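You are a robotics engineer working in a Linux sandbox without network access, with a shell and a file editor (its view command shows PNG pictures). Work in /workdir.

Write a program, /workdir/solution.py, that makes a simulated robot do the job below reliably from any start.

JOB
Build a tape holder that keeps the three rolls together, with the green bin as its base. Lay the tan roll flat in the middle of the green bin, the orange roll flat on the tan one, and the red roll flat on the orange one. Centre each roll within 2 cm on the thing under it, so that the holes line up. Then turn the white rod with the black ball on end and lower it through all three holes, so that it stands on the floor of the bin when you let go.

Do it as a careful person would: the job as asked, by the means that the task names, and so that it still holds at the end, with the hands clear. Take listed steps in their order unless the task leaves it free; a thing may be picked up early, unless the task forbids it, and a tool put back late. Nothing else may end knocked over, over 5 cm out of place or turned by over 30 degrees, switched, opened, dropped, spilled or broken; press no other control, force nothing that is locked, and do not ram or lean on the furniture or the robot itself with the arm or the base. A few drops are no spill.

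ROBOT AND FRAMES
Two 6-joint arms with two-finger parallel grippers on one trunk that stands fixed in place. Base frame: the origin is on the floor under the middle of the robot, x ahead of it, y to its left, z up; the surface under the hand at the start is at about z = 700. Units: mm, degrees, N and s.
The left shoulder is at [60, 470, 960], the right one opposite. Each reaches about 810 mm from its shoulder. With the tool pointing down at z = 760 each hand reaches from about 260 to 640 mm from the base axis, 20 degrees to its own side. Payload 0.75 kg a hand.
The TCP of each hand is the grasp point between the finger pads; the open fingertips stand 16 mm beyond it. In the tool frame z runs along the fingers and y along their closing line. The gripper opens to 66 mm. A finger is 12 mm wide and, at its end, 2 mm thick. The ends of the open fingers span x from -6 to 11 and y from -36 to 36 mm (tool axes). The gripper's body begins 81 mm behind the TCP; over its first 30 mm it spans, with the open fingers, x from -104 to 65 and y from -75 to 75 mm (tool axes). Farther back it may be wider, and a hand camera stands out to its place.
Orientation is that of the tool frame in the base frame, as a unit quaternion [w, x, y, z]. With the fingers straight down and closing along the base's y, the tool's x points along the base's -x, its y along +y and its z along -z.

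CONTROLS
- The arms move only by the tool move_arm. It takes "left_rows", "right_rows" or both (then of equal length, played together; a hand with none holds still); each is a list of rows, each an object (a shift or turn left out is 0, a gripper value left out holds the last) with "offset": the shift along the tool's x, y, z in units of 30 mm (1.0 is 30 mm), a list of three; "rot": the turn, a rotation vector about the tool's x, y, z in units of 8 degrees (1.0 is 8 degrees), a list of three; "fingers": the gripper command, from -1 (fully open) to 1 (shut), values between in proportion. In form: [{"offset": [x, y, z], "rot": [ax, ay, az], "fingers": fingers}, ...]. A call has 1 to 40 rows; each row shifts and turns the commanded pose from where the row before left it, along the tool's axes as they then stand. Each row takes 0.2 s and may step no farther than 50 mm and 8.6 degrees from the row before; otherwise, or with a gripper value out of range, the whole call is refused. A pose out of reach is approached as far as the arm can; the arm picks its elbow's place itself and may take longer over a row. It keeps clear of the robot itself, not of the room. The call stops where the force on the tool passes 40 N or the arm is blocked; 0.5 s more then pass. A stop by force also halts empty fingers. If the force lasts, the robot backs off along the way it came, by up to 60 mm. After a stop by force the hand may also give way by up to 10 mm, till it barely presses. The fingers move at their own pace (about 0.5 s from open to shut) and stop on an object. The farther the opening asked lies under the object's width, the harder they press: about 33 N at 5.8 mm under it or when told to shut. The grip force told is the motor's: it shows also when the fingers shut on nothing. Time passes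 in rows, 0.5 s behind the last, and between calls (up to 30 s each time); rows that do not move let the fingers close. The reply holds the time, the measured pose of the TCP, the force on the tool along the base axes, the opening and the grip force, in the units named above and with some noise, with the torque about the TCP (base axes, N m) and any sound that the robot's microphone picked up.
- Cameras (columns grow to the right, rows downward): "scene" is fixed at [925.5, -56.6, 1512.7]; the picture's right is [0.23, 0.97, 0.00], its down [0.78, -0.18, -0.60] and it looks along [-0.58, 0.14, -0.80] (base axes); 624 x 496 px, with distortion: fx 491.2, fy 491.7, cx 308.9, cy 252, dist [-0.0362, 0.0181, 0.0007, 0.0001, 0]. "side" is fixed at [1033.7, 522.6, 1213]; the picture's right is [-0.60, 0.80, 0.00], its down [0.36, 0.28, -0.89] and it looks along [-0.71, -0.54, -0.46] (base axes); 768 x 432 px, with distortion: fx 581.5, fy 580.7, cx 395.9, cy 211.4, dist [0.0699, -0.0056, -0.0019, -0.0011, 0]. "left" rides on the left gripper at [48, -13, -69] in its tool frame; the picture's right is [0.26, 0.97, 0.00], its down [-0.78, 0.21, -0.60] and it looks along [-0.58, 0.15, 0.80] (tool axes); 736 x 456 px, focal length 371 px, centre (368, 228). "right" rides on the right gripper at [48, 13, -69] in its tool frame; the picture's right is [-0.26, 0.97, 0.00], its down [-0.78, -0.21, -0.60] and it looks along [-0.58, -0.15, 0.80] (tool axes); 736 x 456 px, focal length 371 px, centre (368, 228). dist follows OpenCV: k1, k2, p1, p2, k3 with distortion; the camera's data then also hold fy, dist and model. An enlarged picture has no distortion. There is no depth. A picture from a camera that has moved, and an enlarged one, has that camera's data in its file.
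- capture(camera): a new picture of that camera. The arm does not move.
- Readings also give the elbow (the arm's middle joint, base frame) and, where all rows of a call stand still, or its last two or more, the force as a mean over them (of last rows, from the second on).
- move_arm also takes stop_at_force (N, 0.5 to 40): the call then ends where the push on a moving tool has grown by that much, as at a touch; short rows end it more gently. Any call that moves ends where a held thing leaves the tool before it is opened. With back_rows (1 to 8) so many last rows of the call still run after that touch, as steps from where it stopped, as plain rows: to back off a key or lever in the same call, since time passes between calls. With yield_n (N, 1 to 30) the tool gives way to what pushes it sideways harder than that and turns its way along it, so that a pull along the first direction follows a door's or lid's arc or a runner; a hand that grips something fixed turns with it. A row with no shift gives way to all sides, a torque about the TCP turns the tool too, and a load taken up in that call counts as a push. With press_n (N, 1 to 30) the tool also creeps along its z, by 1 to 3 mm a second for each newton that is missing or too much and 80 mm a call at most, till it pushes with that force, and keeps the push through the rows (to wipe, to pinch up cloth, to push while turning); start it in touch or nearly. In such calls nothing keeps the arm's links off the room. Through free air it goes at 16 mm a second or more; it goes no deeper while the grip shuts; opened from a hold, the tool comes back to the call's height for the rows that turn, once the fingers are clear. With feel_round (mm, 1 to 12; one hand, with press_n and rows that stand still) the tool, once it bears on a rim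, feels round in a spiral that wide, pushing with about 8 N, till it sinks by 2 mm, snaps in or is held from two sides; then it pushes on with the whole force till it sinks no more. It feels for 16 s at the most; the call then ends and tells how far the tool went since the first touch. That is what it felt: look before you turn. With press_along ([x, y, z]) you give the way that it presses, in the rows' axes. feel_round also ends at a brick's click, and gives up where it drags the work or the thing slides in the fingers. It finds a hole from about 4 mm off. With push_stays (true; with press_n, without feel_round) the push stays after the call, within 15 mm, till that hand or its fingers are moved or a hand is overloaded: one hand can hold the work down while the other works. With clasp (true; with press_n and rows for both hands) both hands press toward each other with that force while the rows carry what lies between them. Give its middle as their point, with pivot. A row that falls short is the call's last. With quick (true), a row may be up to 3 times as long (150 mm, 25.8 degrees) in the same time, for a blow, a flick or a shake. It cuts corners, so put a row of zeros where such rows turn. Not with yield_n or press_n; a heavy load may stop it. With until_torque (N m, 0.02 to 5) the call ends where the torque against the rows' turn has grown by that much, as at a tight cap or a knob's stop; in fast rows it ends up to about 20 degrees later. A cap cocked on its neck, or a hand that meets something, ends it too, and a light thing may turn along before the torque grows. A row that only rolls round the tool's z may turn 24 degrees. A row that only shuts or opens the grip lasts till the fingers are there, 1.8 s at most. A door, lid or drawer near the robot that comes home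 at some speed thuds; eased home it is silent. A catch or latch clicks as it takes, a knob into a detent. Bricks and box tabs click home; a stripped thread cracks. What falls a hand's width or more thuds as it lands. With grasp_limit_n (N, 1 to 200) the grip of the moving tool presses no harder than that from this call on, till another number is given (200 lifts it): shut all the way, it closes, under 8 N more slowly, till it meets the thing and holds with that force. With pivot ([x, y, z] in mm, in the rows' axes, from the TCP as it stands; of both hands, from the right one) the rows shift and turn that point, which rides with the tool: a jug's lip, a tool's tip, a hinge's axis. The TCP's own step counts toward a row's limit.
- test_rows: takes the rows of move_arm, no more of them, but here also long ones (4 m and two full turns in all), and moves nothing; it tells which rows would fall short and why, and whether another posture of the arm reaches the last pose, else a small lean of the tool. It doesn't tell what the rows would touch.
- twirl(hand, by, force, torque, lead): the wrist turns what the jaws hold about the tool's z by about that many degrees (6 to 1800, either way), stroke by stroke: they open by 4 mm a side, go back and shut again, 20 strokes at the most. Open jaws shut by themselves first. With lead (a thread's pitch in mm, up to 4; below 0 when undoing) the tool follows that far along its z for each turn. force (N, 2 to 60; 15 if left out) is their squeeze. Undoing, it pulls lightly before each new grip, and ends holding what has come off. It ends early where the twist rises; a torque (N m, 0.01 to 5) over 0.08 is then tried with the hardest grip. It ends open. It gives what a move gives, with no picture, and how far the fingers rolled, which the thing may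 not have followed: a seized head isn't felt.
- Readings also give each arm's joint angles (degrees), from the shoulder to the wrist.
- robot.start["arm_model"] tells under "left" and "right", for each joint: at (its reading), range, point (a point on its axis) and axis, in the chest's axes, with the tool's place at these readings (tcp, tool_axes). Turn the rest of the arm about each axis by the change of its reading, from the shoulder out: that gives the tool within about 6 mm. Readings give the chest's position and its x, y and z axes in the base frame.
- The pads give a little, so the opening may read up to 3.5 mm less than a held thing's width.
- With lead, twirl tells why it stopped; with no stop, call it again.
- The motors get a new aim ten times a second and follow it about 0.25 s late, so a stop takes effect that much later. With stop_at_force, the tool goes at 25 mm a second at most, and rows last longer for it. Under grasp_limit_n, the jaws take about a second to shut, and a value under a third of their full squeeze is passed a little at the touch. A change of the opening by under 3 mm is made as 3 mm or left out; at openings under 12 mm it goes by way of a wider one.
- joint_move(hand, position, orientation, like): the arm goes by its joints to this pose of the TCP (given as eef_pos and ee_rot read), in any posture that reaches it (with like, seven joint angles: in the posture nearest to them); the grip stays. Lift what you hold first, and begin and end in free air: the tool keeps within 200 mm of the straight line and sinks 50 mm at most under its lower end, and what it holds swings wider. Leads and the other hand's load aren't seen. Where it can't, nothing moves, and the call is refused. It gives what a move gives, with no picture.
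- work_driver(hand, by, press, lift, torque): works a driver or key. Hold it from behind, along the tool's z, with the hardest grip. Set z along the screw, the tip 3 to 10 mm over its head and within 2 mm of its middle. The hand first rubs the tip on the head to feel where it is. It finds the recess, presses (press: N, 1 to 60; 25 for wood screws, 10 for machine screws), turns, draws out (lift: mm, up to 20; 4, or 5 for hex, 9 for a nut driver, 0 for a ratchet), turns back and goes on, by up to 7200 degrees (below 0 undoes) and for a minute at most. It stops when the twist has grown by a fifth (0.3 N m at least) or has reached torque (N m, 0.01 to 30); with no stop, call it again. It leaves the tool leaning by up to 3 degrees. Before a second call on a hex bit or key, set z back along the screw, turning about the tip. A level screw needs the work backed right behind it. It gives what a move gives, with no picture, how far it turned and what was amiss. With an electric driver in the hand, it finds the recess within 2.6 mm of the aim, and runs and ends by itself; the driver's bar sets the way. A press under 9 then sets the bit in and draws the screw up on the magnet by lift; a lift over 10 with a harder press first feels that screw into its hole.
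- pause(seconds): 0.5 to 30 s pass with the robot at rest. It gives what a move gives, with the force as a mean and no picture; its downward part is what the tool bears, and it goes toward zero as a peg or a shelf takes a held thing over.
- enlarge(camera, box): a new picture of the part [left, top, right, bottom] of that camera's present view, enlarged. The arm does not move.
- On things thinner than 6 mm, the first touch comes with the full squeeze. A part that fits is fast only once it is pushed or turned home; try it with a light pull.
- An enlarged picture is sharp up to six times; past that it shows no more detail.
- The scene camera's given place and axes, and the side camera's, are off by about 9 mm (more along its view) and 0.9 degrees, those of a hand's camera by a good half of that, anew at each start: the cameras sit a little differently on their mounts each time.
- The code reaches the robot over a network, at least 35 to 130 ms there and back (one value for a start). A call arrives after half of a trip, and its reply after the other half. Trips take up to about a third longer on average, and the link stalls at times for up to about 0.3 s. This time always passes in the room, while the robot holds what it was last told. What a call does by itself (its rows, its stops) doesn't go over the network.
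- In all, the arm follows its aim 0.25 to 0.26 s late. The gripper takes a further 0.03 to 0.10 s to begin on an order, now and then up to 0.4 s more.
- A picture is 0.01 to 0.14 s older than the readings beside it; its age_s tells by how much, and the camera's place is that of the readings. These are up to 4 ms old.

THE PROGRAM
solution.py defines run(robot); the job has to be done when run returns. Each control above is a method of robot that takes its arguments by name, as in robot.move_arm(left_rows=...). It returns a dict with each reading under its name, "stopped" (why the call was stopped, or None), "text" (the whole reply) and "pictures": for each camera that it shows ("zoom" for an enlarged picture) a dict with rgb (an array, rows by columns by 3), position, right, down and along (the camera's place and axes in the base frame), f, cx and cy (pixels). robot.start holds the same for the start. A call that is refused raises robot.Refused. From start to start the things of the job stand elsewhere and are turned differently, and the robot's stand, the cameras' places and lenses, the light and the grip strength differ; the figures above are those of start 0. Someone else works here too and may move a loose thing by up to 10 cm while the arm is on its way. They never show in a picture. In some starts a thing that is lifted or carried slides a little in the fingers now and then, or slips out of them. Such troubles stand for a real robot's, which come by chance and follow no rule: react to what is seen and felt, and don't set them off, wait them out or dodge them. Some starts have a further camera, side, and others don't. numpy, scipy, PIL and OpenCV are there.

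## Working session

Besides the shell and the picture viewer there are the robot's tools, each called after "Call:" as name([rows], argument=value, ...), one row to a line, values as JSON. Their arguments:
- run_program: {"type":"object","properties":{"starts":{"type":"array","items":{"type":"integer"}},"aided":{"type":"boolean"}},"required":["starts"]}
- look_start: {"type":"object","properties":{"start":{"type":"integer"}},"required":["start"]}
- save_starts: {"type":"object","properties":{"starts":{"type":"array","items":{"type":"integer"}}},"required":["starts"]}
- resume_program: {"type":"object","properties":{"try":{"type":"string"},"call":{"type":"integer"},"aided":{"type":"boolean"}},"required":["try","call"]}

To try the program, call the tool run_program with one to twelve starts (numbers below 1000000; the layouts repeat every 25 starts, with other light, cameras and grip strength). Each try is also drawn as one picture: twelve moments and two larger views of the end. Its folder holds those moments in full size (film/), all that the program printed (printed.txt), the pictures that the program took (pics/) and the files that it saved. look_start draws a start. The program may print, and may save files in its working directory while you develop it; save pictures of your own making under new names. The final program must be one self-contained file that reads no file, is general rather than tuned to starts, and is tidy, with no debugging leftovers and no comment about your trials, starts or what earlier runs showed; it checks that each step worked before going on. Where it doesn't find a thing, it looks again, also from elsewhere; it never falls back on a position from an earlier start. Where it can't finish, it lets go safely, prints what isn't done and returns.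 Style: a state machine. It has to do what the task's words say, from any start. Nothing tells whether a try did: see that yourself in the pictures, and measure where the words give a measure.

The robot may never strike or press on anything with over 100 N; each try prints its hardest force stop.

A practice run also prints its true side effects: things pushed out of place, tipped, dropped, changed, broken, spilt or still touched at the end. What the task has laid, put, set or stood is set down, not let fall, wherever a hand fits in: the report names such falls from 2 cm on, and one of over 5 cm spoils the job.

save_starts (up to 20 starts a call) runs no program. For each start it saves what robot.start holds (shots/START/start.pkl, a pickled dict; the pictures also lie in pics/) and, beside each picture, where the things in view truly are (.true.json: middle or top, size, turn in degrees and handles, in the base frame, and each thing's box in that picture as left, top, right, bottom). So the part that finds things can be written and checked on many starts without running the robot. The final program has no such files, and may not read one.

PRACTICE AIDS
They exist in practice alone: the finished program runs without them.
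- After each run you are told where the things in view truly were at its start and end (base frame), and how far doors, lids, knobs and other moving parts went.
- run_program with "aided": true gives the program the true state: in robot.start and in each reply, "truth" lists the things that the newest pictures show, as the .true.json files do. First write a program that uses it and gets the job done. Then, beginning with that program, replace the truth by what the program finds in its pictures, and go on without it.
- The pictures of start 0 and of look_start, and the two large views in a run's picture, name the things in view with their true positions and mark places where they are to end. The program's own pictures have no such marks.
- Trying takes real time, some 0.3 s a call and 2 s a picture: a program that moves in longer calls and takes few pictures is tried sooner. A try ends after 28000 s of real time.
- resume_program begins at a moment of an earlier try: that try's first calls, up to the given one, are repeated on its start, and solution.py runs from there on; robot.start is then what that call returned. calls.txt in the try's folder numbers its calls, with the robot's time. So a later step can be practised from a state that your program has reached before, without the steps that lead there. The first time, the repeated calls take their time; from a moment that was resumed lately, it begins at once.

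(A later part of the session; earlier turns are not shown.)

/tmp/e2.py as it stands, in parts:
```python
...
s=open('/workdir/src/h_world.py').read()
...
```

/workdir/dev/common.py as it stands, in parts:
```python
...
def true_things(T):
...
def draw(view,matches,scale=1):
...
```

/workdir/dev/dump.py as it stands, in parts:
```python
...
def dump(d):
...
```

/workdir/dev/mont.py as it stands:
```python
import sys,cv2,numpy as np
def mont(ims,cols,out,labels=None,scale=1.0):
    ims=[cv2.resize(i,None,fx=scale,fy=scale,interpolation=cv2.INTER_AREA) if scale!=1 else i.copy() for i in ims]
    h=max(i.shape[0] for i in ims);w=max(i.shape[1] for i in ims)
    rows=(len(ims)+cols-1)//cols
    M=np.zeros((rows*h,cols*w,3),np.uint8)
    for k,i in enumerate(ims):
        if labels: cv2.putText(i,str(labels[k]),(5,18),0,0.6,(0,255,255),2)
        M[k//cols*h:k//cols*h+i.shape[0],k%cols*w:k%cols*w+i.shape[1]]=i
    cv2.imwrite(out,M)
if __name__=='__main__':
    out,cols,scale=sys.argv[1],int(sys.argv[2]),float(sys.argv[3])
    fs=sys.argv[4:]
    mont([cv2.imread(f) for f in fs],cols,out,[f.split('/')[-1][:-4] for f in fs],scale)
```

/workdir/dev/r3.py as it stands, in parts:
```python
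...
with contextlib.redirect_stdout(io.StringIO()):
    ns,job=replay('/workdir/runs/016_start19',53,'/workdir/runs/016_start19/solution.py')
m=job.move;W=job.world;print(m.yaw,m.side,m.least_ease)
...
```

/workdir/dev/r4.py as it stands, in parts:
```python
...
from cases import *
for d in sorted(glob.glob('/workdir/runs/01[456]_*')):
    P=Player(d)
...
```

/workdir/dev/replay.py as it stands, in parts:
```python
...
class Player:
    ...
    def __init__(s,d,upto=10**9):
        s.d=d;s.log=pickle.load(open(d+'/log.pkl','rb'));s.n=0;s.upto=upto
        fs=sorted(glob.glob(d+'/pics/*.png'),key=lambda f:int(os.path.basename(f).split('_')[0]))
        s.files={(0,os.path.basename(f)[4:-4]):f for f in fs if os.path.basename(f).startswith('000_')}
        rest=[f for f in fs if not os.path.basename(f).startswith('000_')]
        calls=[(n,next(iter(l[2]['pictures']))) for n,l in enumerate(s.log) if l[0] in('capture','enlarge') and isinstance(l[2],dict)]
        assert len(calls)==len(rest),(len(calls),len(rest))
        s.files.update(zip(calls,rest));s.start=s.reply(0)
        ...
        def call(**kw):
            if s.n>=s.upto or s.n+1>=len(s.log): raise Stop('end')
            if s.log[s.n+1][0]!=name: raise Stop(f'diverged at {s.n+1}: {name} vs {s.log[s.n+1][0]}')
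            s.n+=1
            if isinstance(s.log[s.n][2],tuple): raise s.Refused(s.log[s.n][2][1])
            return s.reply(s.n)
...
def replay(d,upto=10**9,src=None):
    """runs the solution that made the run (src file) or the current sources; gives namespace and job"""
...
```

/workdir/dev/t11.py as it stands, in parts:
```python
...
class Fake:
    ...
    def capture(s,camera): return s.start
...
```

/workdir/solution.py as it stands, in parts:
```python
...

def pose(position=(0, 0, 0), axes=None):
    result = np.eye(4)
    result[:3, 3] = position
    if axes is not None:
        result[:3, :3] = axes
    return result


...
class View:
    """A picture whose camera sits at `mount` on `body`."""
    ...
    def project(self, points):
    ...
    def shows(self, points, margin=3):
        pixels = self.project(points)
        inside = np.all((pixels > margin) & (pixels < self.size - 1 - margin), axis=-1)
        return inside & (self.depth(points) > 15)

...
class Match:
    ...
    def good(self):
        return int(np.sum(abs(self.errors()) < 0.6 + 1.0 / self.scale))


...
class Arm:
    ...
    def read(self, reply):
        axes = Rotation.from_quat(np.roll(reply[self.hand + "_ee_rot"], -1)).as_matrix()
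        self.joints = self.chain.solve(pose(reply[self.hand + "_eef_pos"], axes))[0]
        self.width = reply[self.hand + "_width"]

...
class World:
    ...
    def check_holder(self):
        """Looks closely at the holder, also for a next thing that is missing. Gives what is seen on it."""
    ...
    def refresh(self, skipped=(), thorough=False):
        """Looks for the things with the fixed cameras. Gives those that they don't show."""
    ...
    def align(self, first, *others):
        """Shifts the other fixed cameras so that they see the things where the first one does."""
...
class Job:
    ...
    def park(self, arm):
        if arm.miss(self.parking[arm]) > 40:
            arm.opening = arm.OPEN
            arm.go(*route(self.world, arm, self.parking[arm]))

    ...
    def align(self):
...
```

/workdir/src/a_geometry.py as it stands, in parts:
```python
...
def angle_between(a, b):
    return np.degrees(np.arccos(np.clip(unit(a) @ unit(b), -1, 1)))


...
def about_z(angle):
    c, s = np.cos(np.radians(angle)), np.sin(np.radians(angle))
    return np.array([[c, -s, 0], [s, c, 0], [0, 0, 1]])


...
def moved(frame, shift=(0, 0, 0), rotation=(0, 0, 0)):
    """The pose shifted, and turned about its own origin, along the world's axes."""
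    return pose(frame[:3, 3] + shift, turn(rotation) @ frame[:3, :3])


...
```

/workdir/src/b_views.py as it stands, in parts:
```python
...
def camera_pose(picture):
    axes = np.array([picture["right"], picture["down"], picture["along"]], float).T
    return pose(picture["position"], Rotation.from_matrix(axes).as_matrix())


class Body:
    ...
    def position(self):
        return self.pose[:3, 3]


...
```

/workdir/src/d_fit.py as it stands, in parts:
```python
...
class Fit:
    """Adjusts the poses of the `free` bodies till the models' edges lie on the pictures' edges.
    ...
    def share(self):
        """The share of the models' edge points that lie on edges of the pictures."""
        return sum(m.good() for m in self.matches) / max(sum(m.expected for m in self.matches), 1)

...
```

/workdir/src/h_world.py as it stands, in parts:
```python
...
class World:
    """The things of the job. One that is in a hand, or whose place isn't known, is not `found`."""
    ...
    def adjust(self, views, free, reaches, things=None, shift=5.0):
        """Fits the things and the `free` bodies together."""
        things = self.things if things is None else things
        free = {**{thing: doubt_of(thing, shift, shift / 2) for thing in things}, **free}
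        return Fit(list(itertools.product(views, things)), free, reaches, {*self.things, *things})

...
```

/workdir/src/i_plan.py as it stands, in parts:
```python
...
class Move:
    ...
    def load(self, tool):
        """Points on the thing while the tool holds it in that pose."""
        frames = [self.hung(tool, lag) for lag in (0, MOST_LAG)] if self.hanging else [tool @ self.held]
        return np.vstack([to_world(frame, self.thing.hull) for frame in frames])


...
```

View /tmp/m.png

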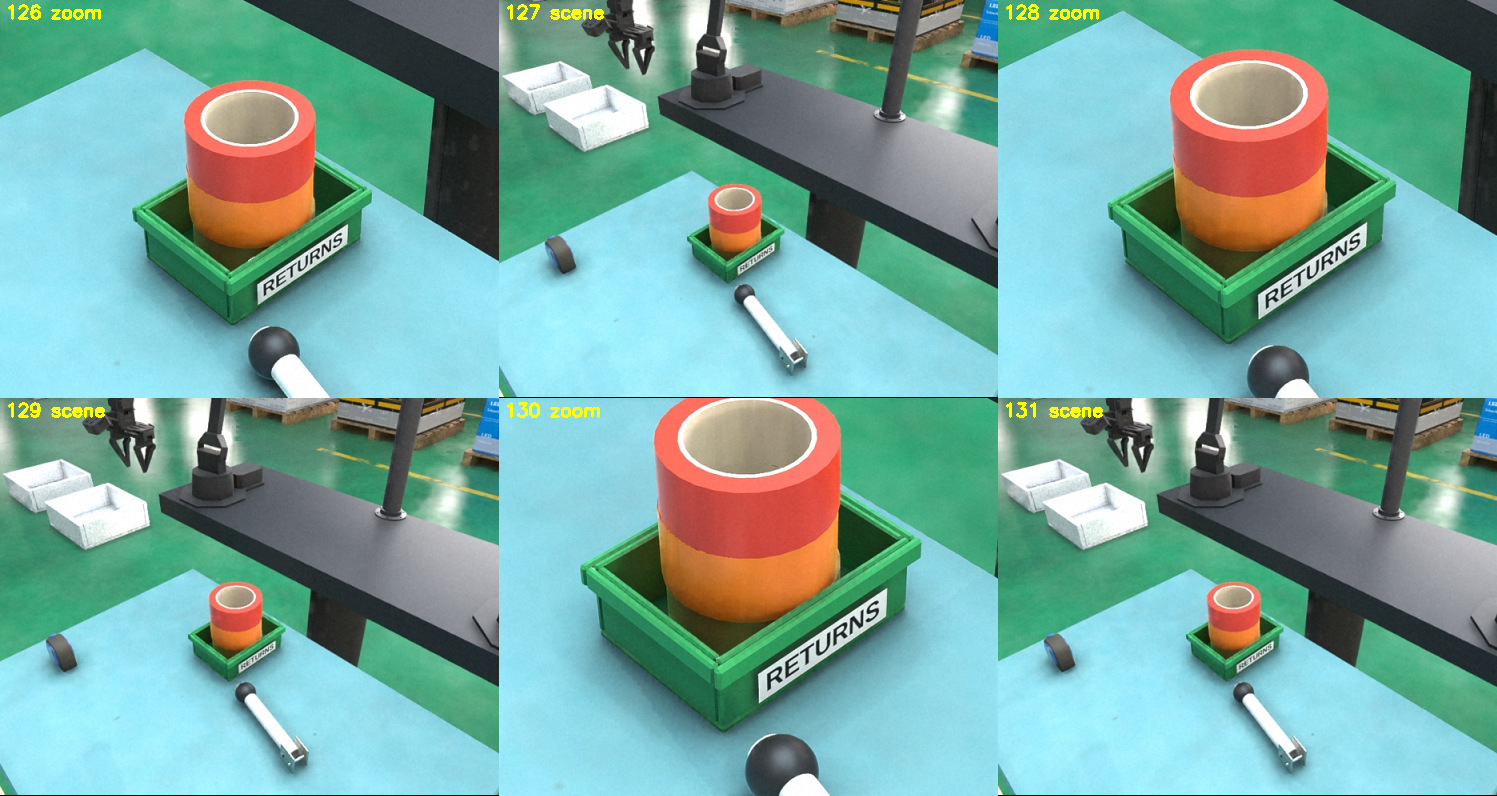

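```bash
cd /workdir/dev && cat > r5.py <<'E'
from replay import *
import io,contextlib
run,upto=sys.argv[1],int(sys.argv[2])
d='/workdir/runs/'+run
with contextlib.redirect_stdout(io.StringIO()):
    ns,job=replay(d,upto,d+'/solution.py')
W=job.world;rec=W.robot;P=rec._r;P.upto=10**9
def show(tag):
    print(tag,len(W.holder),' '.join(f"{t.name[:3]}{t.position} t{t.tilt:.1f} {'' if t.found else 'MISS'}" for t in W.order))
show('before')
for _ in range(2):
    seen=W.check_holder();show('check '+str([t.name for t in seen]))
    un=W.refresh(seen,thorough=True);show('refresh '+str([t.name for t in un]))
    for t in un: t.found=False
print([v.body.pose[:3,3] for v in W.views.values()], rec.start['pictures']['scene']['position'])
E
python3 r5.py 017_start22 125; python3 r5.py 017_start19 72;python3 r5.py 017_start26 104
```

```text
before 3 gre[414.4  18.9 700. ] t0.0  tan[415.1  17.1 730.3] t0.0  ora[414.8  14.1 779.3] t0.0  red[396.5   0.2 828.3] t0.0  rod[502.7 191.5 721. ] t0.0 
check [] 3 gre[414.8  18.2 700. ] t0.0  tan[415.1  17.1 730.3] t0.0  ora[414.2  15.1 779.3] t0.0  red[396.5   0.2 828.3] t0.0  rod[502.7 191.5 721. ] t0.0 
refresh ['orange roll'] 4 gre[394.3  -0.8 700. ] t0.0  tan[393.   -1.3 730.3] t0.0  ora[390.9  -0.3 779.3] t0.0  red[396.8   0.4 828.3] t0.0  rod[503.1 193.8 721. ] t0.0 
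check [] 2 gre[394.2  -0.5 700. ] t0.0  tan[392.8  -2.2 730.3] t0.0  ora[390.9  -0.3 779.3] t0.0 MISS red[396.8   0.4 828.3] t0.0  rod[503.1 193.8 721. ] t0.0 
refresh ['tan roll', 'orange roll'] 2 gre[394.6  -0.6 700. ] t0.0  tan[392.8  -2.2 730.3] t0.0  ora[390.9  -0.3 779.3] t0.0 MISS red[397.1   0.7 828.3] t0.0  rod[503.4 193.9 721. ] t0.0 
[array([ 887. ,  524.6, 1377.8])] [ 883.5  526.2 1361.4]
before 3 gre[366.5 -34.7 700. ] t0.0  tan[364.6 -42.2 730.3] t0.0  ora[366.1 -40.8 779.3] t0.0  red[ 547.3 -330.6  724. ] t0.0  rod[578.1  34.2 721. ] t0.0 
check ['orange roll'] 3 gre[366.7 -35.  700. ] t0.0  tan[364.6 -42.  730.3] t0.0  ora[366.2 -41.1 779.3] t0.0  red[ 547.3 -330.6  724. ] t0.0  rod[578.1  34.2 721. ] t0.0 
refresh ['green bin'] 3 gre[366.7 -35.  700. ] t0.0  tan[364.6 -42.  730.3] t0.0  ora[366.2 -41.1 779.3] t0.0  red[ 547.4 -331.3  724. ] t0.0  rod[578.1  34.4 721. ] t0.0 
check [] 0 gre[366.7 -35.  700. ] t0.0 MISS tan[364.6 -42.  730.3] t0.0  ora[366.2 -41.1 779.3] t0.0  red[ 547.4 -331.3  724. ] t0.0  rod[578.1  34.4 721. ] t0.0 
refresh ['green bin', 'tan roll'] 0 gre[366.7 -35.  700. ] t0.0 MISS tan[364.6 -42.  730.3] t0.0  ora[377.4 -50.1 794.8] t1.2  red[ 547.5 -331.3  724. ] t0.0  rod[577.6  34.5 721. ] t0.0 
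[array([ 838.9, -430.8, 1533.1])] [ 835.1 -424.8 1525.5]
before 2 gre[326.   21.4 700. ] t0.0  tan[322.6  23.2 730.3] t0.0  ora[324.5  25.1 777.2] t2.7  red[ 576.4 -201.   724. ] t0.0  rod[584.4 147.3 721. ] t0.0 
check [] 2 gre[326.2  21.2 700. ] t0.0  tan[322.2  23.5 730.3] t0.0  ora[324.5  25.1 777.2] t2.7  red[ 576.4 -201.   724. ] t0.0  rod[584.4 147.3 721. ] t0.0 
refresh [] 1 gre[323.2  22.1 700. ] t0.0  tan[387.2 -39.2 859.2] t21.1  ora[322.7  21.1 783.7] t3.5  red[ 576.7 -203.2  724. ] t0.0  rod[583.9 147.3 721. ] t0.0 
check [] 1 gre[323.2  22.1 700. ] t0.0  tan[387.2 -39.2 859.2] t21.1  ora[322.7  21.1 783.7] t3.5  red[ 576.7 -203.2  724. ] t0.0  rod[583.9 147.3 721. ] t0.0 
refresh [] 1 gre[322.2  22.4 700. ] t0.0  tan[385.3 -37.6 857.1] t21.5  ora[324.7  19.3 786.4] t3.3  red[ 576.5 -203.   724. ] t0.0  rod[583.6 147.3 721. ] t0.0 
[array([ 806.3, -437. , 1461.4])] [ 801.3 -431.4 1468.9]
```

```bash
cd /workdir/dev && cat dump.py cases.py c2.py c3.py; ls; cat sub.py
```

```text
"""dump inputs of measure / relate calls from recorded runs"""
from replay import *
import io,contextlib
def dump(d):
    ns={};exec(compile(open(d+'/solution.py').read(),'sol','exec'),ns);cases=[]
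    W=ns['World'];depth=[0]
    def hook(name):
        f=getattr(W,name)
        def g(self,arm,thing,held):
            c=None
            if not depth[0]:
                c=dict(run=d,kind=name,n=self.robot.n,hand=arm.hand,thing=thing.name,held=held.copy(),
                   things=[(t.pose.copy(),t.found,t.laid) for t in self.order],views={k:(v.body.pose.copy(),v.gains) for k,v in self.views.items()},
                   arm={k:getattr(arm,k) for k in('offsets','remainder','joints','gains','mount','width')})
                cases.append(c)
            depth[0]+=1
            try: r=f(self,arm,thing,held)
            finally:
                depth[0]-=1
                if c is not None: c['truth']=dict(self.robot.truth);c['old']=thing.pose.copy();c['oldbin']=self.bin.pose.copy()
            return r
        setattr(W,name,g)
    hook('measure');hook('relate')
    with contextlib.redirect_stdout(io.StringIO()):
        try: ns['run'](Player(d))
        except Stop as e: pass
    pickle.dump(cases,open(d+'/cases.pkl','wb'));print(d,len(cases),cases[-1]['n'],flush=True)
os.chdir('/workdir')
for d in sys.argv[1:]: dump(d)
from replay import *
import re
_P={}
def load(runs=None,thing=None,kind=None):
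    for f in sorted(glob.glob('/workdir/runs/*/cases.pkl')):
        if runs and not any(re.search(r,f) for r in runs): continue
        for c in pickle.load(open(f,'rb')):
            if (thing is None or thing in c['thing']) and (kind is None or kind==c['kind']): yield c
def build(c):
    d='/workdir/'+c['run']
    if d not in _P:
        _P.clear();P=Player(d);_P[d]=P,World(P),{h:Arm(P,h) for h in HANDS}
    P,W,arms=_P[d];P.n=c['n'];a=arms[c['hand']]
    for t,(p,f,l) in zip(W.order,c['things']): t.pose,t.found,t.laid=p.copy(),f,l
    for k,(p,g) in c['views'].items(): W.views[k].body.pose=p.copy();W.views[k].gains=g
    for k,v in c['arm'].items(): setattr(a,k,v)
    return P,W,a,next(t for t in W.order if t.name==c['thing'])
def err(c,t,frame,binpose):
    T=c['truth'];tt=T[t.name];g=np.array(T['green bin']['centre'])-binpose[:3,3]-30*UP
    ax=frame[:3,:3]@t.AXIS
    tilt=np.degrees(np.arcsin(ax[2])) if isinstance(t,Rod) else 90-abs(90-angle_between(ax,UP))
    tr=90-abs(90-tt['tilt']) if tt['tilt']<=180 else tt['tilt']
    return frame[:3,3]+g-tt['centre'],abs(tilt)-abs(tr)
from cases import *
rows=[]
for c in load(sys.argv[1:]):
    P,W,a,t=build(c);held=c['held']
    if not isinstance(t,Rod): continue
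    m=Move.__new__(Move);m.held=held;m.grip=BALL if isinstance(t,Rod) and abs(to_world(held,[82,0,0])).max()<20 else WALL
    if c['kind']=='measure' and (not rows or True) and abs(abs(held[1,3])-44.6)<0.05 or (isinstance(t,Rod) and c['kind']=='measure'): nominal=held
    m.grasp=inverse(nominal)
    if c['kind']!='relate': continue
    tool0=a.tool
    try: h=W.relate(a,t,m.guesses())
    except Trouble as e: print(c['run'],c['n'],e);continue
    e1,t1=err(c,t,t.pose,W.bin.pose);e0,t0=err(c,t,c['old'],c['oldbin'])
    spot=apart(t.position,W.bin.position)>60
    rows.append((isinstance(t,Rod),spot,*e0,t0,*e1,t1))
    if max(np.linalg.norm(e1),np.linalg.norm(e0))>4 or max(abs(t1),abs(t0))>2.5 and not(spot and isinstance(t,Rod)): print(c['run'][5:],c['n'],t.name[:3],'S'*int(spot),'old',e0.round(1),'%.1f'%t0,'new',e1.round(1),'%.1f'%t1,'held',h[:3,3].round(),(h[:3,:3]@t.AXIS*57).round())
r=np.array(rows)
for k in(0,1):
    m=(r[:,0]==k)&(r[:,1]==0);print('rod' if k else 'roll',m.sum(),'median|old|',np.median(abs(r[m,2:6]),0),'new',np.median(abs(r[m,6:]),0),'rms',np.sqrt((r[m,2:6]**2).mean(0)),np.sqrt((r[m,6:]**2).mean(0)))
from cases import *
ims=[]
for spec in sys.argv[1:]:
    run,n=spec.split(':')
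    c=next(c for c in load([run+'/']) if c['n']==int(n))
    P,W,a,t=build(c);held=c['held']
    m=Move.__new__(Move);m.held=held;m.grip=BALL;m.grasp=inverse(held)
    fits=[];adj=W.adjust
    W.adjust=lambda *x,**k:fits.append(adj(*x,**k)) or fits[-1]
    W.relate(a,t,m.guesses());del W.adjust
    print(spec,err(c,t,t.pose,W.bin.pose),c['truth']['rod'],t.axis)
    f=fits[-1];vs=list(dict.fromkeys(mm.view for mm in f.matches))
    ims+=[draw(v,f.matches) for v in vs[:2]]
mont(ims,2,'/tmp/m.png')
a.png
brief.sh
build.sh
c1.py
c2.py
c3.py
cases.py
colstat.py
common.py
ctx.sh
diag.py
dump.py
exp_base.py
exp_lean.py
f1.py
kin0.py
m0.png
m1.png
m2.png
mont.py
mot.py
pics.py
plot.py
r1.py
r2.py
r3.py
r4.py
r5.py
replay.py
show.sh
sid.py
sub.py
summ.py
t1.py
t10.py
t11.py
t12.py
t2.py
t3.py
t4.py
t5.py
t6.py
t7.py
t8.py
t9.py
def sub(p,*pairs):
    p='/workdir/'+p;s=open(p).read()
    for a,b in pairs:
        assert s.count(a)==1,(p,a,s.count(a))
        s=s.replace(a,b)
    open(p,'w').write(s)
```

```bash
cd /workdir/dev && cat > v1.py <<'E'
"""v1.py RUN call [call...] : overlay of the last fit made after each call"""
from replay import *
import io,contextlib
d='/workdir/runs/'+sys.argv[1];calls=[int(a) for a in sys.argv[2:]]
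ns={};exec(compile(open(d+'/solution.py').read(),'sol','exec'),ns)
P=Player(d,max(calls));F=ns['Fit'];init=F.__init__;ims={};info={}
def new(self,*a,**k):
    init(self,*a,**k)
    if P.n in calls:
        vs=list(dict.fromkeys(m.view for m in self.matches))
        ims[P.n]=[draw(v,self.matches) for v in vs]
        info[P.n]=[(vs.index(m.view),m.thing.name,m.good(),m.expected) for m in self.matches if m.expected]
F.__init__=new
with contextlib.redirect_stdout(io.StringIO()):
    try: ns['run'](P)
    except Stop: pass
for n in calls: print(n,info.get(n))
allims=[i for n in calls for i in ims.get(n,[])]
mont(allims,2,'/tmp/m.png')
E
python3 v1.py 017_start26 24 29
```

```text
24 [(0, 'green bin', 18, 44), (0, 'orange roll', 25, 45), (0, 'red roll', 0, 1), (0, 'tan roll', 144, 164), (1, 'green bin', 71, 115), (1, 'orange roll', 78, 123), (1, 'tan roll', 107, 164)]
29 None
```

View /tmp/m.png

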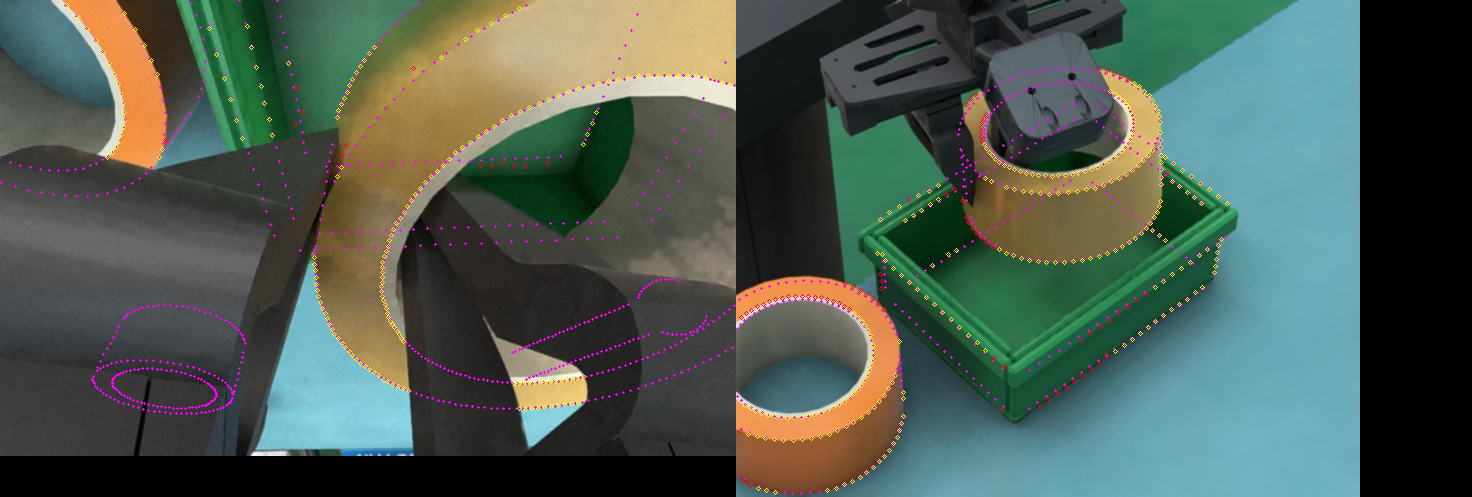

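```bash
cd /workdir && cp -r src old/src_017 && cat src/*.py > solution.py && cat >> solution.py <<'E'


import pickle
def run(robot):
    job = Job(robot); W = job.world
    for arm in job.arms: job.park(arm)
    raw = {n: robot.capture(camera=n)["pictures"][n] for n in W.views}
    for n, v in W.views.items(): W.views[n] = View(raw[n], v.body, v.gains)
    W.align(*W.views.values())
    zooms = []
    for thing in W.things:
        for name, view in W.views.items():
            if view.shows(thing.points).mean() > 0.5:
                pixels = view.project(thing.points)
                box = np.r_[np.maximum(pixels.min(0) - 18, 0), np.minimum(pixels.max(0) + 18, view.size)]
                zooms.append((name, thing.name, robot.enlarge(camera=name, box=box.astype(int).tolist())["pictures"]["zoom"]))
    pickle.dump(dict(raw=raw, zooms=zooms, truth=robot.start.get("truth")), open("cal.pkl", "wb"))
E
python3 -m py_compile solution.py
```

```text
(no output)
```

Call:
run_program(starts=[19,22,26,34,35,38,0,2,3,4,5,6], aided=true)

```text
start 19: the program ran to its end; ended at 16 s after 14 calls; force stops 0; side effects: none; picture: runs/018_start19/film.png
truly, at the start (base frame, mm): tape roll middle [398.0, 150.0, 724.0], turned -9.0 degrees; first green parts bin top [367.0, -51.0, 706.0], turned 4.0 degrees; marking tape roll middle [358.0, -229.0, 725.0], turned -4.0 degrees; warning tape roll middle [548.0, -337.0, 724.0], turned -125.0 degrees; downrod middle [578.0, 28.0, 721.0], turned 4.0 degrees; parts bin middle [367.0, -51.0, 730.0], turned 4.0 degrees
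truly, at the end (base frame, mm): tape roll middle [398.0, 150.0, 724.0], turned -9.0 degrees; first green parts bin top [367.0, -51.0, 706.0], turned 4.0 degrees; marking tape roll middle [358.0, -229.0, 725.0], turned -4.0 degrees; warning tape roll middle [548.0, -337.0, 724.0], turned -125.0 degrees; downrod middle [578.0, 28.0, 721.0], turned 4.0 degrees

start 22: the program ran to its end; ended at 14 s after 14 calls; force stops 0; side effects: none; picture: runs/018_start22/film.png
truly, at the start (base frame, mm): tape roll middle [346.0, 248.0, 724.0], turned 154.0 degrees; first green parts bin top [403.0, -4.0, 706.0], turned -179.0 degrees; marking tape roll middle [307.0, -153.0, 725.0], turned 169.0 degrees; warning tape roll middle [577.0, -253.0, 724.0], turned 74.0 degrees; downrod middle [559.0, 91.0, 721.0], turned -99.0 degrees; parts bin middle [403.0, -4.0, 730.0], turned -179.0 degrees; tape measure middle [700.0, -243.0, 733.0], turned -90.0 degrees
truly, at the end (base frame, mm): tape roll middle [346.0, 248.0, 724.0], turned 154.0 degrees; first green parts bin top [403.0, -4.0, 706.0], turned -179.0 degrees; marking tape roll middle [307.0, -153.0, 725.0], turned 169.0 degrees; warning tape roll middle [577.0, -253.0, 724.0], turned 74.0 degrees; downrod middle [559.0, 91.0, 721.0], turned -99.0 degrees

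start 26: the program ran to its end; ended at 14 s after 14 calls; force stops 0; side effects: none; picture: runs/018_start26/film.png
truly, at the start (base frame, mm): tape roll middle [312.0, 306.0, 724.0], turned -58.0 degrees; first green parts bin top [330.0, 23.0, 706.0], turned -90.0 degrees; marking tape roll middle [305.0, -136.0, 725.0], turned -173.0 degrees; warning tape roll middle [566.0, -196.0, 724.0], turned -22.0 degrees; downrod middle [575.0, 143.0, 721.0], turned 134.0 degrees; parts bin middle [330.0, 23.0, 730.0], turned -90.0 degrees
truly, at the end (base frame, mm): tape roll middle [312.0, 306.0, 724.0], turned -58.0 degrees; first green parts bin top [330.0, 23.0, 706.0], turned -90.0 degrees; marking tape roll middle [305.0, -136.0, 725.0], turned -173.0 degrees; warning tape roll middle [566.0, -196.0, 724.0], turned -22.0 degrees; downrod middle [575.0, 143.0, 721.0], turned 134.0 degrees

start 34: the program ran to its end; ended at 13 s after 14 calls; force stops 0; side effects: none; picture: runs/018_start34/film.png
truly, at the start (base frame, mm): tape roll middle [343.0, 408.0, 724.0], turned 174.0 degrees; first green parts bin top [339.0, 145.0, 706.0], turned 94.0 degrees; marking tape roll middle [376.0, -38.0, 725.0], turned -29.0 degrees; warning tape roll middle [568.0, -78.0, 724.0], turned 12.0 degrees; downrod middle [522.0, 314.0, 721.0], turned 16.0 degrees; parts bin middle [339.0, 145.0, 730.0], turned 94.0 degrees
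truly, at the end (base frame, mm): tape roll middle [343.0, 408.0, 724.0], turned 174.0 degrees; first green parts bin top [339.0, 145.0, 706.0], turned 94.0 degrees; marking tape roll middle [376.0, -38.0, 725.0], turned -29.0 degrees; warning tape roll middle [568.0, -78.0, 724.0], turned 12.0 degrees; downrod middle [522.0, 314.0, 721.0], turned 16.0 degrees; parts bin middle [339.0, 145.0, 730.0], turned 94.0 degrees

start 35: the program ran to its end; ended at 13 s after 14 calls; force stops 0; side effects: none; picture: runs/018_start35/film.png
truly, at the start (base frame, mm): tape roll middle [370.0, -11.0, 724.0], turned -90.0 degrees; first green parts bin top [463.0, -202.0, 706.0], turned 41.0 degrees; marking tape roll middle [354.0, -408.0, 725.0], turned -72.0 degrees; warning tape roll middle [543.0, -430.0, 724.0], turned 73.0 degrees; downrod middle [453.0, 111.0, 721.0], turned -10.0 degrees; parts bin middle [463.0, -202.0, 730.0], turned 41.0 degrees; tape measure middle [750.0, -391.0, 733.0], turned -90.0 degrees
truly, at the end (base frame, mm): tape roll middle [370.0, -11.0, 724.0], turned -90.0 degrees; first green parts bin top [463.0, -202.0, 706.0], turned 41.0 degrees; marking tape roll middle [354.0, -408.0, 725.0], turned -72.0 degrees; warning tape roll middle [543.0, -430.0, 724.0], turned 73.0 degrees; downrod middle [453.0, 111.0, 721.0], turned -10.0 degrees; parts bin middle [463.0, -202.0, 730.0], turned 41.0 degrees

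start 38: the program ran to its end; ended at 12 s after 14 calls; force stops 0; side effects: none; picture: runs/018_start38/film.png
truly, at the start (base frame, mm): tape roll middle [367.0, 306.0, 724.0], turned -157.0 degrees; first green parts bin top [380.0, 71.0, 706.0], turned -90.0 degrees; marking tape roll middle [443.0, -215.0, 725.0], turned -70.0 degrees; warning tape roll middle [554.0, 13.0, 724.0], turned -151.0 degrees; downrod middle [613.0, 279.0, 721.0], turned -145.0 degrees; parts bin middle [380.0, 71.0, 730.0], turned -90.0 degrees
truly, at the end (base frame, mm): tape roll middle [367.0, 306.0, 724.0], turned -157.0 degrees; first green parts bin top [380.0, 71.0, 706.0], turned -90.0 degrees; marking tape roll middle [443.0, -215.0, 725.0], turned -70.0 degrees; warning tape roll middle [554.0, 13.0, 724.0], turned -151.0 degrees; downrod middle [613.0, 279.0, 721.0], turned -145.0 degrees

start 0: the program ran to its end; ended at 12 s after 14 calls; force stops 0; side effects: none; picture: runs/018_start0/film.png
truly, at the start (base frame, mm): tape roll middle [399.0, 306.0, 724.0], turned 146.0 degrees; first green parts bin top [425.0, 69.0, 706.0], turned 160.0 degrees; marking tape roll middle [349.0, -123.0, 725.0], turned 112.0 degrees; warning tape roll middle [617.0, -86.0, 724.0], turned 74.0 degrees; downrod middle [574.0, 274.0, 721.0], turned -132.0 degrees; parts bin middle [425.0, 69.0, 730.0], turned 160.0 degrees
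truly, at the end (base frame, mm): tape roll middle [399.0, 306.0, 724.0], turned 146.0 degrees; first green parts bin top [425.0, 69.0, 706.0], turned 160.0 degrees; marking tape roll middle [349.0, -123.0, 725.0], turned 112.0 degrees; warning tape roll middle [617.0, -86.0, 724.0], turned 74.0 degrees; downrod middle [574.0, 274.0, 721.0], turned -132.0 degrees

start 2: the program ran to its end; ended at 18 s after 15 calls; force stops 0; side effects: none; picture: runs/018_start2/film.png
truly, at the start (base frame, mm): tape roll middle [379.0, 184.0, 724.0], turned -48.0 degrees; first green parts bin top [368.0, -39.0, 706.0], turned -102.0 degrees; marking tape roll middle [367.0, -300.0, 725.0], turned -89.0 degrees; warning tape roll middle [625.0, -288.0, 724.0], turned 0.0 degrees; downrod middle [569.0, 204.0, 721.0], turned 153.0 degrees; parts bin middle [368.0, -39.0, 730.0], turned -102.0 degrees
truly, at the end (base frame, mm): tape roll middle [379.0, 184.0, 724.0], turned -48.0 degrees; first green parts bin top [368.0, -39.0, 706.0], turned -102.0 degrees; marking tape roll middle [367.0, -300.0, 725.0], turned -89.0 degrees; warning tape roll middle [625.0, -288.0, 724.0], turned 0.0 degrees; downrod middle [569.0, 204.0, 721.0], turned 153.0 degrees

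start 3: the program ran to its end; ended at 13 s after 14 calls; force stops 0; side effects: none; picture: runs/018_start3/film.png
truly, at the start (base frame, mm): tape roll middle [344.0, 265.0, 724.0], turned -168.0 degrees; first green parts bin top [326.0, 55.0, 706.0], turned 6.0 degrees; marking tape roll middle [349.0, -133.0, 725.0], turned -54.0 degrees; warning tape roll middle [539.0, -66.0, 724.0], turned -21.0 degrees; downrod middle [511.0, 257.0, 721.0], turned 128.0 degrees; parts bin middle [326.0, 55.0, 730.0], turned 6.0 degrees; tape measure middle [700.0, -137.0, 733.0], turned -90.0 degrees
truly, at the end (base frame, mm): tape roll middle [344.0, 265.0, 724.0], turned -168.0 degrees; first green parts bin top [326.0, 55.0, 706.0], turned 6.0 degrees; marking tape roll middle [349.0, -133.0, 725.0], turned -54.0 degrees; warning tape roll middle [539.0, -66.0, 724.0], turned -21.0 degrees; downrod middle [511.0, 257.0, 721.0], turned 128.0 degrees

start 4: the program ran to its end; ended at 17 s after 15 calls; force stops 0; side effects: none; picture: runs/018_start4/film.png
truly, at the start (base frame, mm): tape roll middle [384.0, 119.0, 724.0], turned 151.0 degrees; first green parts bin top [385.0, -70.0, 706.0], turned -154.0 degrees; marking tape roll middle [362.0, -262.0, 725.0], turned 94.0 degrees; warning tape roll middle [551.0, -300.0, 724.0], turned -125.0 degrees; downrod middle [546.0, 131.0, 721.0], turned 90.0 degrees; parts bin middle [385.0, -70.0, 730.0], turned -154.0 degrees; tape measure middle [750.0, -294.0, 733.0], turned -90.0 degrees
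truly, at the end (base frame, mm): tape roll middle [384.0, 119.0, 724.0], turned 151.0 degrees; first green parts bin top [385.0, -70.0, 706.0], turned -154.0 degrees; marking tape roll middle [362.0, -262.0, 725.0], turned 94.0 degrees; warning tape roll middle [551.0, -300.0, 724.0], turned -125.0 degrees; downrod middle [546.0, 131.0, 721.0], turned 90.0 degrees

start 5: the program ran to its end; ended at 13 s after 14 calls; force stops 0; side effects: none; picture: runs/018_start5/film.png
truly, at the start (base frame, mm): tape roll middle [324.0, 312.0, 724.0], turned 49.0 degrees; first green parts bin top [475.0, 81.0, 706.0], turned -172.0 degrees; marking tape roll middle [376.0, -215.0, 725.0], turned 157.0 degrees; warning tape roll middle [562.0, -197.0, 724.0], turned 96.0 degrees; downrod middle [470.0, 298.0, 721.0], turned -74.0 degrees; parts bin middle [475.0, 81.0, 730.0], turned -172.0 degrees
truly, at the end (base frame, mm): tape roll middle [324.0, 312.0, 724.0], turned 49.0 degrees; first green parts bin top [475.0, 81.0, 706.0], turned -172.0 degrees; marking tape roll middle [376.0, -215.0, 725.0], turned 157.0 degrees; warning tape roll middle [562.0, -197.0, 724.0], turned 96.0 degrees; downrod middle [470.0, 298.0, 721.0], turned -74.0 degrees

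start 6: the program ran to its end; ended at 15 s after 14 calls; force stops 0; side effects: none; picture: runs/018_start6/film.png
truly, at the start (base frame, mm): tape roll middle [333.0, 260.0, 724.0], turned -134.0 degrees; first green parts bin top [330.0, 8.0, 706.0], turned -90.0 degrees; marking tape roll middle [308.0, -236.0, 725.0], turned -148.0 degrees; warning tape roll middle [573.0, -192.0, 724.0], turned -56.0 degrees; downrod middle [502.0, 178.0, 721.0], turned -64.0 degrees; parts bin middle [330.0, 8.0, 730.0], turned -90.0 degrees
truly, at the end (base frame, mm): tape roll middle [333.0, 260.0, 724.0], turned -134.0 degrees; first green parts bin top [330.0, 8.0, 706.0], turned -90.0 degrees; marking tape roll middle [308.0, -236.0, 725.0], turned -148.0 degrees; warning tape roll middle [573.0, -192.0, 724.0], turned -56.0 degrees; downrod middle [502.0, 178.0, 721.0], turned -64.0 degrees
```

```bash
cd /workdir/dev && cat > k1.py <<'E'
from common import *
class R:
    def __init__(s,raw): s.start={'pictures':raw}
def rigid_resid(W,T):
    names=['bin','tan','orange','red','rod']
    a=np.array([t.position[:2] for t in W.order]);b=np.array([T[n].position[:2] for n in names])
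    a0,b0=a-a.mean(0),b-b.mean(0)
    ang=np.arctan2(np.sum(a0[:,0]*b0[:,1]-a0[:,1]*b0[:,0]),np.sum(a0*b0))
    Rm=about_z(np.degrees(ang))[:2,:2]
    return np.linalg.norm(a0@Rm.T-b0,axis=1).max(),np.degrees(ang)
def camerr(p,ref):
    # tilt error and height error
    return angle_between(p[2,:3],ref[2,:3]),p[2,3]-ref[2,3]
for f in sorted(glob.glob('/workdir/runs/018_*/cal.pkl')):
    D=pickle.load(open(f,'rb'));T=true_things(D['truth']);out=f.split('/')[-2][4:]+' '
    ref={}
    for n,p in D['raw'].items():
        W=World(R({n:p}));v=W.views[n];W.align(v)
        zs=[View(z,v.body,v.gains) for c,t,z in D['zooms'] if c==n]
        tt=list(T.values())
        a=np.array([t.position for t in W.order if t.found]);b=np.array([T[k].position for k,t in zip(['bin','tan','orange','red','rod'],W.order) if t.found])
        given=camera_pose(p)
        v.body.pose=moved(v.body.pose,(b-a).mean(0))
        Fit(list(itertools.product(zs,tt)),{v.body:[30,30,30,3,3,3],**{t:[.3,.3,1e-3,1e-3,1e-3,.4] for t in tt}},(20,14,8,4,2,1.5,1.5),tt)
        ref[n]=v.body.pose
    for cams in (['scene'],['scene','side']):
        W=World(R({n:D['raw'][n] for n in cams}));W.align(*W.views.values())
        vs=list(W.views.values())
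        W.adjust(vs,{v.body:[3,3,3,.3,.3,.3] for v in vs},(4,2))
        if len(cams)==1: out+='given %.2f %5.1f '%camerr(camera_pose(D['raw']['scene']),ref['scene'])
        out+='| wide %.2f %5.1f r%.1f '%(*camerr(vs[0].body.pose,ref['scene']),rigid_resid(W,T)[0])
        zs=[View(z,W.views[c].body,W.views[c].gains) for c,t,z in D['zooms'] if c in cams]
        fit=W.adjust(zs,{v.body:[12,12,12,1,1,1] for v in vs},(8,4,3,2,1.5,1.5),shift=12)
        out+='zoom %.2f %5.1f r%.1f a%.1f s%.2f '%(*camerr(vs[0].body.pose,ref['scene']),*rigid_resid(W,T),fit.share())
    print(out,flush=True)
E
python3 k1.py
```

```text
start0 given 0.65 -11.4 | wide 0.33  -2.6 r1.5 zoom 0.07  -0.5 r0.5 a-0.6 s0.94 | wide 0.13  -2.0 r0.5 zoom 0.03  -0.5 r0.2 a-0.2 s0.94 
start19 given 0.37  -9.1 | wide 0.21  -2.7 r0.7 zoom 0.09   0.6 r0.3 a0.3 s0.90 | wide 0.12  -1.5 r0.7 zoom 0.10  -0.5 r0.4 a0.2 s0.89 
start2 given 0.52   1.1 | wide 0.35  -3.3 r1.0 zoom 0.08  -0.0 r0.5 a-0.0 s0.93 | wide 0.39  -3.6 r0.5 zoom 0.10   1.2 r0.2 a-0.5 s0.89 
start22 given 0.44 -11.0 | wide 0.31  -1.0 r2.6 zoom 0.20   3.7 r0.5 a0.8 s0.96 | wide 0.20  -1.1 r1.7 zoom 0.09   2.1 r0.4 a0.5 s0.93 
start26 given 0.40  19.7 | wide 0.58  15.4 r8.0 zoom 0.16   2.0 r0.4 a-0.4 s0.95 | wide 0.24  -1.1 r0.8 zoom 0.06   1.0 r0.2 a-0.3 s0.93 
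start3 given 1.36  13.1 | wide 1.41   2.8 r9.6 zoom 0.06   0.1 r0.2 a1.2 s0.95 | wide 0.28  -1.7 r1.1 zoom 0.05  -0.3 r0.2 a0.5 s0.94 
start34 given 1.03  -7.2 | wide 0.66   0.7 r2.6 zoom 0.17   1.7 r0.5 a0.3 s0.92 | wide 0.46   1.4 r1.8 zoom 0.17   2.5 r0.3 a0.3 s0.93 
start35 given 0.58   3.1 | wide 0.37   1.1 r0.6 zoom 0.06   0.0 r0.3 a-0.3 s0.91 | wide 0.36   0.7 r0.6 zoom 0.06   0.3 r0.1 a-0.3 s0.89 
start38 given 0.38   3.4 | wide 0.33   4.8 r1.2 zoom 0.18   3.3 r0.7 a-0.3 s0.94 | wide 0.26   3.2 r0.7 zoom 0.11   2.8 r0.7 a-0.3 s0.94 
start4 given 0.90  -5.5 | wide 0.32  -1.9 r1.7 zoom 0.08  -0.1 r0.3 a-0.3 s0.91 | wide 0.27  -1.3 r0.6 zoom 0.08  -0.4 r0.1 a0.1 s0.93 
start5 given 0.84  -2.4 | wide 0.27   2.0 r0.5 zoom 0.11   1.7 r0.6 a-0.4 s0.92 | wide 0.17   1.6 r0.6 zoom 0.09  -0.4 r0.2 a-0.1 s0.92 
start6 given 0.47  -3.6 | wide 0.15  -2.0 r1.0 zoom 0.04  -0.2 r0.4 a-0.2 s0.90 | wide 0.11  -1.7 r0.5 zoom 0.12   0.2 r0.3 a-0.2 s0.92 
```

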